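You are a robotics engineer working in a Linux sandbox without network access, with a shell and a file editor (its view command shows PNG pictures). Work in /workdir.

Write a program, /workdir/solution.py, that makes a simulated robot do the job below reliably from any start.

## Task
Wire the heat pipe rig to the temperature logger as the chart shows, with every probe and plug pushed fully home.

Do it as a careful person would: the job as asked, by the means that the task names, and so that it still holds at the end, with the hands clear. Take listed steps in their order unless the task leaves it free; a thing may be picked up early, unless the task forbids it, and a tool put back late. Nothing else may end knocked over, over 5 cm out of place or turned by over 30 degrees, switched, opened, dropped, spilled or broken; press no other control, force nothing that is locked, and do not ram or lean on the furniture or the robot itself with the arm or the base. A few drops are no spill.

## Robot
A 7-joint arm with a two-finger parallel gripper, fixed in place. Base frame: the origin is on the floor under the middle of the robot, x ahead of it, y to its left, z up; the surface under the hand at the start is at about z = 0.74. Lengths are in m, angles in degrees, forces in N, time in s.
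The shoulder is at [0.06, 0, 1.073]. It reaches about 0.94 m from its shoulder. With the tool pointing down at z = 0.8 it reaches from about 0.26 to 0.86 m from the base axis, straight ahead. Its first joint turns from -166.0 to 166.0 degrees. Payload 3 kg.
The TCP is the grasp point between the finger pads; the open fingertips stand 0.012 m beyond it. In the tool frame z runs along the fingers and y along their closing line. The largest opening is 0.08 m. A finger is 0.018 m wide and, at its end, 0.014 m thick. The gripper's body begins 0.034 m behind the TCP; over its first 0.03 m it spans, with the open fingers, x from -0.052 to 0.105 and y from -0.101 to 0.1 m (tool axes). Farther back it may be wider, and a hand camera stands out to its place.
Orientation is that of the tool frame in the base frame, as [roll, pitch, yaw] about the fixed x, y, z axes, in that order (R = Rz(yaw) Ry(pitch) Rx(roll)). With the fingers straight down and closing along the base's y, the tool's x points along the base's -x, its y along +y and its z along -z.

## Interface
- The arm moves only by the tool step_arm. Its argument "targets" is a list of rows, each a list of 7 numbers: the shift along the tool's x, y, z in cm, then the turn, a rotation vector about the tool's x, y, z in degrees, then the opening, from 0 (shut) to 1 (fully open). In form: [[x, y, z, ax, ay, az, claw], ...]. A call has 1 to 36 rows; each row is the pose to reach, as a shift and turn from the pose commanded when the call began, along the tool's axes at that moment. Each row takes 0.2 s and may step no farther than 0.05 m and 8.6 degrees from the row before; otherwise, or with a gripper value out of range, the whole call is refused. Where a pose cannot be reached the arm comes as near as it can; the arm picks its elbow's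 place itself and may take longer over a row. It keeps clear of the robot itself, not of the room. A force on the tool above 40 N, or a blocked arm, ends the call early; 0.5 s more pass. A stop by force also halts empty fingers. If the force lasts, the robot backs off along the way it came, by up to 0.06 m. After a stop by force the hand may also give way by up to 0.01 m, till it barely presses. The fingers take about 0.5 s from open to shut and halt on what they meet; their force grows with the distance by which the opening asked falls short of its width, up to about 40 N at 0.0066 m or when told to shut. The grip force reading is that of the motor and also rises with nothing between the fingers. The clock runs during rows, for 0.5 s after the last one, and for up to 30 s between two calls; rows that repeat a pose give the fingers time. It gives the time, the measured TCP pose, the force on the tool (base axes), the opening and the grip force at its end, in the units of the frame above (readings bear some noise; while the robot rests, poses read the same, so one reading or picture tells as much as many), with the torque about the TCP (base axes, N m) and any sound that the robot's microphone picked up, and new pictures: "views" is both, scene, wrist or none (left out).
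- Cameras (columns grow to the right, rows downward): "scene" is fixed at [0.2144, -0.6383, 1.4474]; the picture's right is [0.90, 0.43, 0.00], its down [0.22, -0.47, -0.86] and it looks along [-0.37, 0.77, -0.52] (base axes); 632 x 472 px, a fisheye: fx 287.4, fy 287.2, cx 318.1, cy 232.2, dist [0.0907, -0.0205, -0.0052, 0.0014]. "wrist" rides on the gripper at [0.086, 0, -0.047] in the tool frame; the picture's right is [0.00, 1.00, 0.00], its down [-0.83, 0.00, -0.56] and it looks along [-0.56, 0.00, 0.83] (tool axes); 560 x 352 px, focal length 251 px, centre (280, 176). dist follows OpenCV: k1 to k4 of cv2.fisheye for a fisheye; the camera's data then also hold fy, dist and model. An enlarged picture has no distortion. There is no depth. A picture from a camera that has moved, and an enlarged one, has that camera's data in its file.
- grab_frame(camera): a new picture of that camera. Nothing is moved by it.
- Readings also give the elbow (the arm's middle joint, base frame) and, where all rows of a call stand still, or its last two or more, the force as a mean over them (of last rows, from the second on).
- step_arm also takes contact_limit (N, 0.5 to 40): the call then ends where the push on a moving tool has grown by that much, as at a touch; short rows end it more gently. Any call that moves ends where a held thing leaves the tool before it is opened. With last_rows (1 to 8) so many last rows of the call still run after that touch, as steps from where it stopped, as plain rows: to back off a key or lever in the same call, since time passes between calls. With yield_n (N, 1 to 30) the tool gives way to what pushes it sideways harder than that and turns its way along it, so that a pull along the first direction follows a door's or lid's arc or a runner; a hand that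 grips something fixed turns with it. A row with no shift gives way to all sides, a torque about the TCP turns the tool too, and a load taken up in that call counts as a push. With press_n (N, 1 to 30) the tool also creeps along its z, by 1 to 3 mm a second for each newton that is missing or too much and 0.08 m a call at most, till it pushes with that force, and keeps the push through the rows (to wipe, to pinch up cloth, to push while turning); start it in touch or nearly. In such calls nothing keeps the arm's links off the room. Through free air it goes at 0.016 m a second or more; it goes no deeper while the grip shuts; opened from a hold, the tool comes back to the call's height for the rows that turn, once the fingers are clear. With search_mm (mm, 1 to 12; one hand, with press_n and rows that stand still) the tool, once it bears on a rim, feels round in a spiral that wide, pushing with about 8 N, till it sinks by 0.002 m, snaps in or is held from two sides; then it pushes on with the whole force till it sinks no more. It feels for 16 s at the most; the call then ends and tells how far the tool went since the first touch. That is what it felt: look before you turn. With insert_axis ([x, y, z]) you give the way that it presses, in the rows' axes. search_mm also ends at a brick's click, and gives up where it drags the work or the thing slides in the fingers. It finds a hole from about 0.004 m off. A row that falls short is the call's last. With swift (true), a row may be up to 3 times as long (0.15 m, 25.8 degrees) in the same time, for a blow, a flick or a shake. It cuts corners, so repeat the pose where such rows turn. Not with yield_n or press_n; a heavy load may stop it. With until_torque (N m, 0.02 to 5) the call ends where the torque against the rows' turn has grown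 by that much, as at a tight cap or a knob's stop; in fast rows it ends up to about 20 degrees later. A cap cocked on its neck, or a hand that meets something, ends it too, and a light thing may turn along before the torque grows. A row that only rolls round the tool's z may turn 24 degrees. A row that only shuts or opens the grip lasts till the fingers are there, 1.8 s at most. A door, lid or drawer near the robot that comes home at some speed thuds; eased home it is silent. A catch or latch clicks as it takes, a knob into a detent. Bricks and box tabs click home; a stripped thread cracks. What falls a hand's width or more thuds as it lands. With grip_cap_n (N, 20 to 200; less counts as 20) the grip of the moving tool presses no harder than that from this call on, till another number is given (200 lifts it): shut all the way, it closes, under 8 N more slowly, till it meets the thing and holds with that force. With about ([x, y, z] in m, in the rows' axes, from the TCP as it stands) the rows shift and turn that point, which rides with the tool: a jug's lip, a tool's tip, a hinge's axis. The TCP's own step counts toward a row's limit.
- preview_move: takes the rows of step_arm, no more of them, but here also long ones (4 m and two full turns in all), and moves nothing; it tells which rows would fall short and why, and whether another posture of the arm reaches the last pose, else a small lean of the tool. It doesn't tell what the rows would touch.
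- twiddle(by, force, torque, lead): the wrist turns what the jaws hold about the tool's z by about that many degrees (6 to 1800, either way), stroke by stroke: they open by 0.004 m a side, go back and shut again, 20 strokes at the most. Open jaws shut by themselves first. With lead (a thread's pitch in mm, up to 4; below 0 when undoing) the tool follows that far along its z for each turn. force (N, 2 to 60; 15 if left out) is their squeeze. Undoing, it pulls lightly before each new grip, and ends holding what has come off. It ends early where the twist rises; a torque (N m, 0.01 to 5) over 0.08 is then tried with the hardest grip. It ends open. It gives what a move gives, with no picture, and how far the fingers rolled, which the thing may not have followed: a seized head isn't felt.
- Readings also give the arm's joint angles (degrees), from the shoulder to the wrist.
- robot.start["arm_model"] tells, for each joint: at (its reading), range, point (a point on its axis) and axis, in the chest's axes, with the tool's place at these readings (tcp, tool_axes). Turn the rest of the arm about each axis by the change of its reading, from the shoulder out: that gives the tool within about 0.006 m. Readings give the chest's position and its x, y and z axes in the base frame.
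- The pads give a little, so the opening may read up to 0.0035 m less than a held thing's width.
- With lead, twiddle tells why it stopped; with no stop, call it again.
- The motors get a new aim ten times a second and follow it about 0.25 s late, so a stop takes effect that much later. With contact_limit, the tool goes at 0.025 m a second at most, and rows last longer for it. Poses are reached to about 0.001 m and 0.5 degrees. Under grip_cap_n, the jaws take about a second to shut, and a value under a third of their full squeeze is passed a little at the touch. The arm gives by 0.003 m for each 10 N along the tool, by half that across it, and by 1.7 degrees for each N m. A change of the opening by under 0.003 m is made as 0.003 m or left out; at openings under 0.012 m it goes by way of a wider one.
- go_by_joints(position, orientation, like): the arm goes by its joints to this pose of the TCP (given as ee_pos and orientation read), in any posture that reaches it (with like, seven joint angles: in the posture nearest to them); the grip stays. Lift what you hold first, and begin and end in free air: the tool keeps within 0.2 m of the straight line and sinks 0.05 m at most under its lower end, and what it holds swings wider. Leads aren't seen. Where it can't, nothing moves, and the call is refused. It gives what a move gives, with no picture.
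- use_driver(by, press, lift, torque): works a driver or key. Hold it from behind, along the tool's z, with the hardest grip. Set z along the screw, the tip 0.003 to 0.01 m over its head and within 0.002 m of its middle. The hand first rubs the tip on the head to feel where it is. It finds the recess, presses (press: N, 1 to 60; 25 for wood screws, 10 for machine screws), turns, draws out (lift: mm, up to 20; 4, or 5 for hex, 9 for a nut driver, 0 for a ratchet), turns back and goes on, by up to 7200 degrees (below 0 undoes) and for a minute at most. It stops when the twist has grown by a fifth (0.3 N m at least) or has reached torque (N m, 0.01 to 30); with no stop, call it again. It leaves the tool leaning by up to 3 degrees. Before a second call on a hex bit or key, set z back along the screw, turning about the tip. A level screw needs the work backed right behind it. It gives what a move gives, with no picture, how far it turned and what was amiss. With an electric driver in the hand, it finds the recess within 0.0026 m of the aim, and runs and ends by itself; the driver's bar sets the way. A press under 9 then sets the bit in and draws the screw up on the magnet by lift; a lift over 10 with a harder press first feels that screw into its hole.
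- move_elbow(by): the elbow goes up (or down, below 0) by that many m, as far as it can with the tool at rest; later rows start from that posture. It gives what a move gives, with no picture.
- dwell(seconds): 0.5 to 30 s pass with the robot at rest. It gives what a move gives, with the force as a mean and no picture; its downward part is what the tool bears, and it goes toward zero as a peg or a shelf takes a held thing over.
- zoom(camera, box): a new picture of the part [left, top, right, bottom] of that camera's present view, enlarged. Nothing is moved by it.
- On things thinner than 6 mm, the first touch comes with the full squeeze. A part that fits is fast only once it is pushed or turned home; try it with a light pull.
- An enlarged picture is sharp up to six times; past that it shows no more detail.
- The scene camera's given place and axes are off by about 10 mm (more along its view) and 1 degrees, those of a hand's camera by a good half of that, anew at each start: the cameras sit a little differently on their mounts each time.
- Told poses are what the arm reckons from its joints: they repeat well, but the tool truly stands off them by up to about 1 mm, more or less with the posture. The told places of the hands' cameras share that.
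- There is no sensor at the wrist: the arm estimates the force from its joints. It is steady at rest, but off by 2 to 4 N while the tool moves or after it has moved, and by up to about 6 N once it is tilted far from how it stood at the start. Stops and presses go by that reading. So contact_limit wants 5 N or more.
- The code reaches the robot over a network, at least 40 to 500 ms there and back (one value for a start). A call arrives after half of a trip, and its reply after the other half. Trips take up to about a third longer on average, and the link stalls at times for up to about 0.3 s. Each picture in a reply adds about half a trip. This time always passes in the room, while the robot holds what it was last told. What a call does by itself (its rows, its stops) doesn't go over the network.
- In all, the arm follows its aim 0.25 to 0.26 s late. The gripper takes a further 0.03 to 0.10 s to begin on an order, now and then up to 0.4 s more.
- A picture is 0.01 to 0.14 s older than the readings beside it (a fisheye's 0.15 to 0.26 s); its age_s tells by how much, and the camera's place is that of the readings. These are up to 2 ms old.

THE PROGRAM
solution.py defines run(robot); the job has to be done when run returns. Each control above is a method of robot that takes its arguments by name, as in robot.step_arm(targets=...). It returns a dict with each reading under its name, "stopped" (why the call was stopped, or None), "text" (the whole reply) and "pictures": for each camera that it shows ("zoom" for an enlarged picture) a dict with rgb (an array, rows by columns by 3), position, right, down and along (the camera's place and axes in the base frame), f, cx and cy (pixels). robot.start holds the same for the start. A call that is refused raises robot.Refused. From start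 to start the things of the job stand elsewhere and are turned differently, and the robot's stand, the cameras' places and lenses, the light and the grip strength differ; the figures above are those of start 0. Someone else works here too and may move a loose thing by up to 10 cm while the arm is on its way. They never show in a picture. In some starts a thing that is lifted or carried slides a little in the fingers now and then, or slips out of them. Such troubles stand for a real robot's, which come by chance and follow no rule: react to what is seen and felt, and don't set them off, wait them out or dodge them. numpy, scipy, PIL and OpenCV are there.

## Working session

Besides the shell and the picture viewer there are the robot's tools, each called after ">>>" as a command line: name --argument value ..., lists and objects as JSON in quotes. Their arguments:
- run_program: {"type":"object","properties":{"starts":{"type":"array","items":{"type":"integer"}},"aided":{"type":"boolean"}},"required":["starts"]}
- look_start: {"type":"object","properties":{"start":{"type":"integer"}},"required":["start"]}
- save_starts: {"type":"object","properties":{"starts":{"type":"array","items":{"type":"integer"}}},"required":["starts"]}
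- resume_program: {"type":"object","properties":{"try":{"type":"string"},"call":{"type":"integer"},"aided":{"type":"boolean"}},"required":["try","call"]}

Start 0 reads:
t: 0.0
ee_pos: [0.2042, 0.4786, 1.1108]
orientation: [180.0, 0.0, 180.0]
contact_force: [0.0, 0.0, 0.0]
ft_torque: [0.0, 0.0, 0.0]
grip_width: 0.0801
grasp_force: 0.0
joint angles: [72.8, -9.8, 0.5, 123.8, 0.1, 66.0, 73.2]
elbow: [0.067, 0.026, 1.3981]
chest position: [0.0001, 0.0003, 1.073]
chest axes: [[1.0, 0.0, 0.0], [0.0, 1.0, 0.0], [0.0, 0.0, 1.0]]
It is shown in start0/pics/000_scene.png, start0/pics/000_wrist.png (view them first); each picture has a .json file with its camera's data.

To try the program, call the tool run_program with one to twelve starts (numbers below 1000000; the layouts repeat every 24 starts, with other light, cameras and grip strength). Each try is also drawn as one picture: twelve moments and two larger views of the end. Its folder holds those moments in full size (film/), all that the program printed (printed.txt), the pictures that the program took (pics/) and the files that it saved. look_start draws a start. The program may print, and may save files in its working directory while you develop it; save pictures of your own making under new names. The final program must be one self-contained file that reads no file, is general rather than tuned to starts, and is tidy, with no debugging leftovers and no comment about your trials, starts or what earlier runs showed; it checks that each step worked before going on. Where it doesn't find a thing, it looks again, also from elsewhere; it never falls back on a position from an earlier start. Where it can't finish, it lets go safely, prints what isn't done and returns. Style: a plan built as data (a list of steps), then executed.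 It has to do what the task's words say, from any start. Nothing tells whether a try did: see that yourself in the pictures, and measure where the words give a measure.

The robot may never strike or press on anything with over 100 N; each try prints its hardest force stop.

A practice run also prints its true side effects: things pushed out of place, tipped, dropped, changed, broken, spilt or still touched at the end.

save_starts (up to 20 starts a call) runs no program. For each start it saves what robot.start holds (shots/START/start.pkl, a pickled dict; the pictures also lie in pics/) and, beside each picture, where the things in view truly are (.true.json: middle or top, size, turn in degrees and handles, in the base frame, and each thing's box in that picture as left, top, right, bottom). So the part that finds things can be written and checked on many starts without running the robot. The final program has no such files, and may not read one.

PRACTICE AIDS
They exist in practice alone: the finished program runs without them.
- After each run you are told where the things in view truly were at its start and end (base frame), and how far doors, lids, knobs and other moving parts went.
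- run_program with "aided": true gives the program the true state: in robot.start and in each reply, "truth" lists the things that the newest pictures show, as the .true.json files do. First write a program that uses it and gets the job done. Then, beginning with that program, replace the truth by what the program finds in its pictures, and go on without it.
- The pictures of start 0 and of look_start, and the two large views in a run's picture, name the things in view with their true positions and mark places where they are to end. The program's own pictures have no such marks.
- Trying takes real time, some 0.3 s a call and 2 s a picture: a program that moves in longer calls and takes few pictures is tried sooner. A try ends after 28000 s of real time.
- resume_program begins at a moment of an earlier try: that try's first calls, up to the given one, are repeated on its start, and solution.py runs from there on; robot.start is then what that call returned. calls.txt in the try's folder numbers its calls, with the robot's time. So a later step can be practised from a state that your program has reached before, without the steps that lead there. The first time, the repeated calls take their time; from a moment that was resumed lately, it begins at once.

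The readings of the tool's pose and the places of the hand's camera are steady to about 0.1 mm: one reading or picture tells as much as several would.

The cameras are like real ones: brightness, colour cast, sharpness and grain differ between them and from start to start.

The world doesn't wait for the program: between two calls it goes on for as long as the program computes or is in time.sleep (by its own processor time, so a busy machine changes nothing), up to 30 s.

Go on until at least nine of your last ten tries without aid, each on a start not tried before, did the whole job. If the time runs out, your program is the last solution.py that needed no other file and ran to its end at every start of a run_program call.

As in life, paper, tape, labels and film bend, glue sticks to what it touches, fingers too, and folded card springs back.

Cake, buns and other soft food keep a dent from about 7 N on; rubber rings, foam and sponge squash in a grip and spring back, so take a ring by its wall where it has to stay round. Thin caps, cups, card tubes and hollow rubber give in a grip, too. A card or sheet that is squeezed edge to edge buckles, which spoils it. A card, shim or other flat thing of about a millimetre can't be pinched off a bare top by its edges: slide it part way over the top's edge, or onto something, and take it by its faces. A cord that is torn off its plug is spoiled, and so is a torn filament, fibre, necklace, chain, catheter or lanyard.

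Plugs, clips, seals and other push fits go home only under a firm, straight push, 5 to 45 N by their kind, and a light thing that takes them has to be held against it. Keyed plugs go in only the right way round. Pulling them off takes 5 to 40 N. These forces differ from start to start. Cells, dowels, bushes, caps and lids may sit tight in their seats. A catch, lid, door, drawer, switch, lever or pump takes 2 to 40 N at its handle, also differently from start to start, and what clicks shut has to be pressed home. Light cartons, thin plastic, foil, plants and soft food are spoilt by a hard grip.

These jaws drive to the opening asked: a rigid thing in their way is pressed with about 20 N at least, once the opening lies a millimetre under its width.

```bash
cd /workdir; ls -laR . | head -50; cat start0/pics/*.json; nproc; free -g; python3 -V; python3 -c "import cv2, scipy, numpy; print(cv2.__version__, scipy.__version__, numpy.__version__)"; pip list 2>/dev/null
```

```text
.:
total 16
drwxr-xr-x  4 agent agent 4096 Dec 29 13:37 .
drwxr-xr-x 22 root  root  4096 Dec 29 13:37 ..
drwxr-xr-x  2 agent agent 4096 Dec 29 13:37 pics
drwxr-xr-x  3 agent agent 4096 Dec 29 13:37 start0

./pics:
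total 8
drwxr-xr-x 2 agent agent 4096 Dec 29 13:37 .
drwxr-xr-x 4 agent agent 4096 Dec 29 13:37 ..

./start0:
total 12
drwxr-xr-x 3 agent agent 4096 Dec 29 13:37 .
drwxr-xr-x 4 agent agent 4096 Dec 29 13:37 ..
drwxr-xr-x 2 agent agent 4096 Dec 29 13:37 pics

./start0/pics:
total 720
drwxr-xr-x 2 agent agent   4096 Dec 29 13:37 .
drwxr-xr-x 3 agent agent   4096 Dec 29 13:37 ..
-rw-r--r-- 1 agent agent    274 Jan  1  1970 000_scene.json
-rw-r--r-- 1 agent agent 460227 Jan  1  1970 000_scene.png
-rw-r--r-- 1 agent agent    192 Jan  1  1970 000_wrist.json
-rw-r--r-- 1 agent agent 256393 Jan  1  1970 000_wrist.png
{"position": [0.2144, -0.6383, 1.4474], "right": [0.9025, 0.4308, 0.0], "down": [0.2222, -0.4656, -0.8566], "along": [-0.369, 0.7731, -0.5159], "f": 287.4, "cx": 318.1, "cy": 232.2, "fy": 287.2, "dist": [0.0907, -0.0205, -0.0052, 0.0014], "model": "fisheye", "age_s": 0.219}{"position": [0.119, 0.4782, 1.1581], "right": [0.0021, 1.0, 0.0009], "down": [0.8264, -0.0022, 0.563], "along": [0.563, -0.0004, -0.8264], "f": 250.9, "cx": 280.0, "cy": 176.0, "age_s": 0.12}2
               total        used        free      shared  buff/cache   available
Mem:               3           0           3           0           0           3
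Swap:              0           0           0
Python 3.13.15
4.12.0 1.16.1 2.3.5
```

View /workdir/start0/pics/000_scene.png

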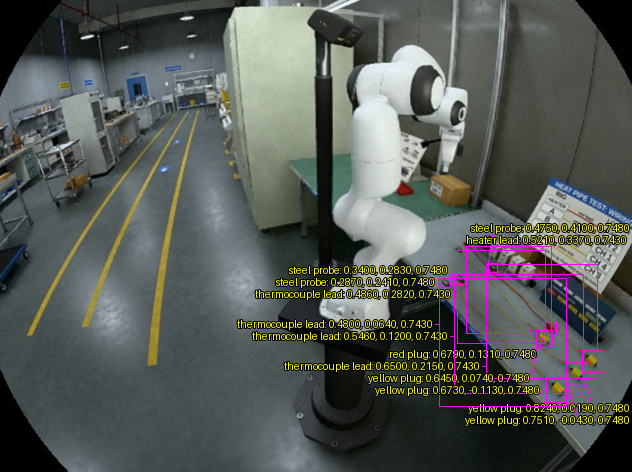

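View /workdir/start0/pics/000_wrist.png

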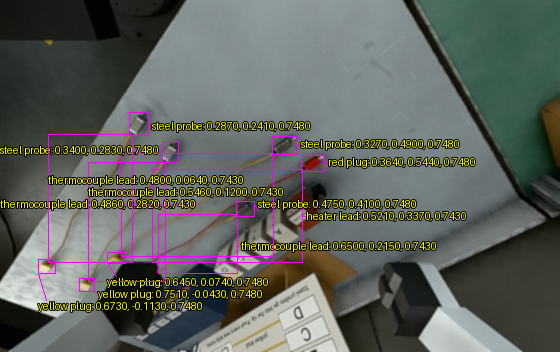

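>>> save_starts --starts '[0,1,2,3,4,5,6,7,8,9,10,11,12,13,14,15,16,17,18,19]'

```text
shots/0: start.pkl, pics/000_scene.true.json, pics/000_wrist.true.json
shots/1: start.pkl, pics/000_scene.true.json, pics/000_wrist.true.json
shots/2: start.pkl, pics/000_scene.true.json, pics/000_wrist.true.json
shots/3: start.pkl, pics/000_scene.true.json, pics/000_wrist.true.json
shots/4: start.pkl, pics/000_scene.true.json, pics/000_wrist.true.json
shots/5: start.pkl, pics/000_scene.true.json, pics/000_wrist.true.json
shots/6: start.pkl, pics/000_scene.true.json, pics/000_wrist.true.json
shots/7: start.pkl, pics/000_scene.true.json, pics/000_wrist.true.json
shots/8: start.pkl, pics/000_scene.true.json, pics/000_wrist.true.json
shots/9: start.pkl, pics/000_scene.true.json, pics/000_wrist.true.json
shots/10: start.pkl, pics/000_scene.true.json, pics/000_wrist.true.json
shots/11: start.pkl, pics/000_scene.true.json, pics/000_wrist.true.json
shots/12: start.pkl, pics/000_scene.true.json, pics/000_wrist.true.json
shots/13: start.pkl, pics/000_scene.true.json, pics/000_wrist.true.json
shots/14: start.pkl, pics/000_scene.true.json, pics/000_wrist.true.json
shots/15: start.pkl, pics/000_scene.true.json, pics/000_wrist.true.json
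shots/16: start.pkl, pics/000_scene.true.json, pics/000_wrist.true.json
shots/17: start.pkl, pics/000_scene.true.json, pics/000_wrist.true.json
shots/18: start.pkl, pics/000_scene.true.json, pics/000_wrist.true.json
shots/19: start.pkl, pics/000_scene.true.json, pics/000_wrist.true.json
```

```bash
cd /workdir; ls -R shots/0; python3 -c "
import pickle, json
d=pickle.load(open('shots/0/start.pkl','rb'))
for k,v in d.items():
    if k=='pictures':
        for c,p in v.items():
            print(c,{a:(b if a!='rgb' else b.shape) for a,b in p.items()})
    else: print(k,':',v)
"; cat shots/0/pics/000_scene.true.json; echo; cat shots/0/pics/000_wrist.true.json
```

```text
shots/0:
pics
start.pkl

shots/0/pics:
000_scene.json
000_scene.png
000_scene.true.json
000_wrist.json
000_wrist.png
000_wrist.true.json
stopped : None
text : t: 0.0
ee_pos: [0.2042, 0.4786, 1.1108]
orientation: [180.0, 0.0, 180.0]
contact_force: [0.0, 0.0, 0.0]
ft_torque: [0.0, 0.0, 0.0]
grip_width: 0.0801
grasp_force: 0.0
joint angles: [72.8, -9.8, 0.5, 123.8, 0.1, 66.0, 73.2]
elbow: [0.067, 0.026, 1.3981]
chest position: [0.0001, 0.0003, 1.073]
chest axes: [[1.0, 0.0, 0.0], [0.0, 1.0, 0.0], [0.0, 0.0, 1.0]]
t : 0.0
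ee_pos : [0.2042, 0.4786, 1.1108]
orientation : [180.0, 0.0, 180.0]
contact_force : [0.0, 0.0, 0.0]
ft_torque : [0.0, 0.0, 0.0]
grip_width : 0.0801
grasp_force : 0.0
joint angles : [72.8, -9.8, 0.5, 123.8, 0.1, 66.0, 73.2]
elbow : [0.067, 0.026, 1.3981]
chest position : [0.0001, 0.0003, 1.073]
chest axes : [[1.0, 0.0, 0.0], [0.0, 1.0, 0.0], [0.0, 0.0, 1.0]]
scene {'position': array([ 0.2144, -0.6383,  1.4474]), 'right': array([0.9025, 0.4308, 0.    ]), 'down': array([ 0.2222, -0.4656, -0.8566]), 'along': array([-0.369 ,  0.7731, -0.5159]), 'f': 287.4, 'cx': 318.1, 'cy': 232.2, 'fy': 287.2, 'dist': array([ 0.0907, -0.0205, -0.0052,  0.0014]), 'model': 'fisheye', 'age_s': 0.219, 'rgb': (472, 632, 3)}
wrist {'position': array([0.119 , 0.4782, 1.1581]), 'right': array([2.1e-03, 1.0e+00, 9.0e-04]), 'down': array([ 0.8264, -0.0022,  0.563 ]), 'along': array([ 5.630e-01, -4.000e-04, -8.264e-01]), 'f': 250.9, 'cx': 280.0, 'cy': 176.0, 'age_s': 0.12, 'rgb': (352, 560, 3)}
arm_model : {'at': [72.76, -9.83, 0.46, 123.78, 0.08, 66.04, 73.2], 'range': [[-164.0, 164.0], [-99.0, 99.0], [-164.0, 164.0], [6.0, 174.0], [-164.0, 164.0], [-33.0, 179.0], [-209.0, 119.0]], 'point': [[0.06, 0.0, 0.0], [0.06, 0.0, 0.0], [0.044, -0.0515, 0.3114], [0.0675, 0.0263, 0.3254], [0.1786, 0.3943, 0.245], [0.1786, 0.3943, 0.245], [0.2041, 0.4786, 0.138]], 'axis': [[0.0, 0.0, 1.0], [-0.9551, 0.2964, 0.0], [-0.0506, -0.1631, 0.9853], [-0.9574, 0.2888, -0.0014], [0.2645, 0.8748, -0.4059], [-0.9572, 0.2893, -0.0001], [0.0002, 0.0002, -1.0]], 'slides': [False, False, False, False, False, False, False], 'tcp': [0.2041, 0.4786, 0.038], 'tool_axes': [[-1.0, 0.0003, -0.0002], [0.0003, 1.0, 0.0002], [0.0002, 0.0002, -1.0]]}
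{"time_s": 0.0, "things": [{"name": "heater lead", "centre": [0.521, 0.337, 0.743], "corners": [[0.378, 0.526, 0.748], [0.378, 0.526, 0.748], [0.665, 0.149, 0.748], [0.665, 0.149, 0.748]], "top_z": 0.748, "box": [466, 246, 551, 333]}, {"name": "red plug", "centre": [0.364, 0.544, 0.748], "size": [0.016, 0.016, 0.05], "yaw": 37.0, "tilt": 90, "foot_top_z": [0.74, 0.756]}, {"name": "red plug", "centre": [0.679, 0.131, 0.748], "size": [0.016, 0.016, 0.05], "yaw": -143.0, "tilt": 90, "foot_top_z": [0.74, 0.756], "box": [543, 321, 556, 335]}, {"name": "thermocouple lead", "centre": [0.65, 0.215, 0.743], "corners": [[0.492, 0.391, 0.748], [0.492, 0.391, 0.748], [0.808, 0.038, 0.748], [0.808, 0.038, 0.748]], "top_z": 0.748, "box": [486, 264, 597, 378]}, {"name": "steel probe", "centre": [0.475, 0.41, 0.748], "size": [0.016, 0.016, 0.054], "yaw": 43.0, "tilt": 90, "foot_top_z": [0.74, 0.756], "box": [488, 263, 497, 272]}, {"name": "yellow plug", "centre": [0.824, 0.019, 0.748], "size": [0.024, 0.016, 0.054], "yaw": -138.0, "tilt": 90, "foot_top_z": [0.74, 0.756], "box": [582, 350, 601, 372]}, {"name": "thermocouple lead", "centre": [0.486, 0.282, 0.743], "corners": [[0.342, 0.47, 0.748], [0.342, 0.47, 0.748], [0.63, 0.094, 0.748], [0.63, 0.094, 0.748]], "top_z": 0.748, "box": [457, 250, 545, 343]}, {"name": "steel probe", "centre": [0.327, 0.49, 0.748], "size": [0.016, 0.016, 0.054], "yaw": 37.0, "tilt": 90, "foot_top_z": [0.74, 0.756]}, {"name": "yellow plug", "centre": [0.645, 0.074, 0.748], "size": [0.024, 0.016, 0.054], "yaw": -143.0, "tilt": 90, "foot_top_z": [0.74, 0.756], "box": [536, 330, 552, 347]}, {"name": "thermocouple lead", "centre": [0.546, 0.12, 0.743], "corners": [[0.731, -0.028, 0.748], [0.36, 0.267, 0.748], [0.36, 0.267, 0.748], [0.731, -0.028, 0.748]], "top_z":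 0.748, "box": [454, 274, 583, 393]}, {"name": "steel probe", "centre": [0.34, 0.283, 0.748], "size": [0.016, 0.016, 0.054], "yaw": 52.0, "tilt": 90, "foot_top_z": [0.74, 0.756], "box": [454, 274, 465, 284]}, {"name": "yellow plug", "centre": [0.751, -0.043, 0.748], "size": [0.024, 0.016, 0.054], "yaw": -128.0, "tilt": 90, "foot_top_z": [0.74, 0.756], "box": [566, 362, 587, 385]}, {"name": "thermocouple lead", "centre": [0.48, 0.064, 0.743], "corners": [[0.655, -0.096, 0.748], [0.305, 0.224, 0.748], [0.305, 0.224, 0.748], [0.655, -0.096, 0.748]], "top_z": 0.748, "box": [439, 278, 566, 406]}, {"name": "steel probe", "centre": [0.287, 0.241, 0.748], "size": [0.016, 0.016, 0.054], "yaw": 48.0, "tilt": 90, "foot_top_z": [0.74, 0.756], "box": [441, 278, 450, 287]}, {"name": "yellow plug", "centre": [0.673, -0.113, 0.748], "size": [0.024, 0.016, 0.054], "yaw": -132.0, "tilt": 90, "foot_top_z": [0.74, 0.756], "box": [546, 377, 569, 402]}]}
{"time_s": 0.0, "things": [{"name": "heater lead", "centre": [0.521, 0.337, 0.743], "corners": [[0.378, 0.526, 0.748], [0.378, 0.526, 0.748], [0.665, 0.149, 0.748], [0.665, 0.149, 0.748]], "top_z": 0.748, "box": [152, 169, 302, 262]}, {"name": "red plug", "centre": [0.364, 0.544, 0.748], "size": [0.016, 0.016, 0.05], "yaw": 37.0, "tilt": 90, "foot_top_z": [0.74, 0.756], "box": [301, 155, 324, 171]}, {"name": "red plug", "centre": [0.679, 0.131, 0.748], "size": [0.016, 0.016, 0.05], "yaw": -143.0, "tilt": 90, "foot_top_z": [0.74, 0.756]}, {"name": "thermocouple lead", "centre": [0.65, 0.215, 0.743], "corners": [[0.492, 0.391, 0.748], [0.492, 0.391, 0.748], [0.808, 0.038, 0.748], [0.808, 0.038, 0.748]], "top_z": 0.748, "box": [158, 214, 237, 273]}, {"name": "steel probe", "centre": [0.475, 0.41, 0.748], "size": [0.016, 0.016, 0.054], "yaw": 43.0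, "tilt": 90, "foot_top_z": [0.74, 0.756], "box": [236, 201, 254, 216]}, {"name": "yellow plug", "centre": [0.824, 0.019, 0.748], "size": [0.024, 0.016, 0.054], "yaw": -138.0, "tilt": 90, "foot_top_z": [0.74, 0.756]}, {"name": "thermocouple lead", "centre": [0.486, 0.282, 0.743], "corners": [[0.342, 0.47, 0.748], [0.342, 0.47, 0.748], [0.63, 0.094, 0.748], [0.63, 0.094, 0.748]], "top_z": 0.748, "box": [121, 153, 273, 256]}, {"name": "steel probe", "centre": [0.327, 0.49, 0.748], "size": [0.016, 0.016, 0.054], "yaw": 37.0, "tilt": 90, "foot_top_z": [0.74, 0.756], "box": [272, 136, 297, 154]}, {"name": "yellow plug", "centre": [0.645, 0.074, 0.748], "size": [0.024, 0.016, 0.054], "yaw": -143.0, "tilt": 90, "foot_top_z": [0.74, 0.756], "box": [107, 252, 125, 263]}, {"name": "thermocouple lead", "centre": [0.546, 0.12, 0.743], "corners": [[0.731, -0.028, 0.748], [0.36, 0.267, 0.748], [0.36, 0.267, 0.748], [0.731, -0.028, 0.748]], "top_z": 0.748, "box": [88, 162, 165, 281]}, {"name": "steel probe", "centre": [0.34, 0.283, 0.748], "size": [0.016, 0.016, 0.054], "yaw": 52.0, "tilt": 90, "foot_top_z": [0.74, 0.756], "box": [162, 141, 178, 162]}, {"name": "yellow plug", "centre": [0.751, -0.043, 0.748], "size": [0.024, 0.016, 0.054], "yaw": -128.0, "tilt": 90, "foot_top_z": [0.74, 0.756], "box": [79, 278, 94, 291]}, {"name": "thermocouple lead", "centre": [0.48, 0.064, 0.743], "corners": [[0.655, -0.096, 0.748], [0.305, 0.224, 0.748], [0.305, 0.224, 0.748], [0.655, -0.096, 0.748]], "top_z": 0.748, "box": [48, 134, 132, 262]}, {"name": "steel probe", "centre": [0.287, 0.241, 0.748], "size": [0.016, 0.016, 0.054], "yaw": 48.0, "tilt": 90, "foot_top_z": [0.74, 0.756], "box": [129, 112, 148, 135]}, {"name": "yellow plug", "centre": [0.673, -0.113, 0.748], "size": [0.024, 0.016, 0.054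], "yaw": -132.0, "tilt": 90, "foot_top_z": [0.74, 0.756], "box": [38, 259, 55, 273]}]}
```

>>> save_starts --starts '[20,21,22,23]'

```text
shots/20: start.pkl, pics/000_scene.true.json, pics/000_wrist.true.json
shots/21: start.pkl, pics/000_scene.true.json, pics/000_wrist.true.json
shots/22: start.pkl, pics/000_scene.true.json, pics/000_wrist.true.json
shots/23: start.pkl, pics/000_scene.true.json, pics/000_wrist.true.json
```

```bash
cd /workdir; mkdir -p v; python3 -c "
import cv2, numpy as np
for name,n,cols in (('scene',6,3),('wrist',12,3)):
  for g in range(24//n):
    ims=[cv2.imread(f'shots/{i}/pics/000_{name}.png') for i in range(g*n,g*n+n)]
    rows=[np.hstack(ims[r*cols:(r+1)*cols]) for r in range(n//cols)]
    cv2.imwrite(f'v/{name}{g}.png',np.vstack(rows))
im=cv2.imread('shots/0/pics/000_scene.png')[160:440,420:632]
cv2.imwrite('v/a.png',cv2.resize(im,None,fx=4,fy=4,interpolation=cv2.INTER_CUBIC))
"
```

```text
(no output)
```

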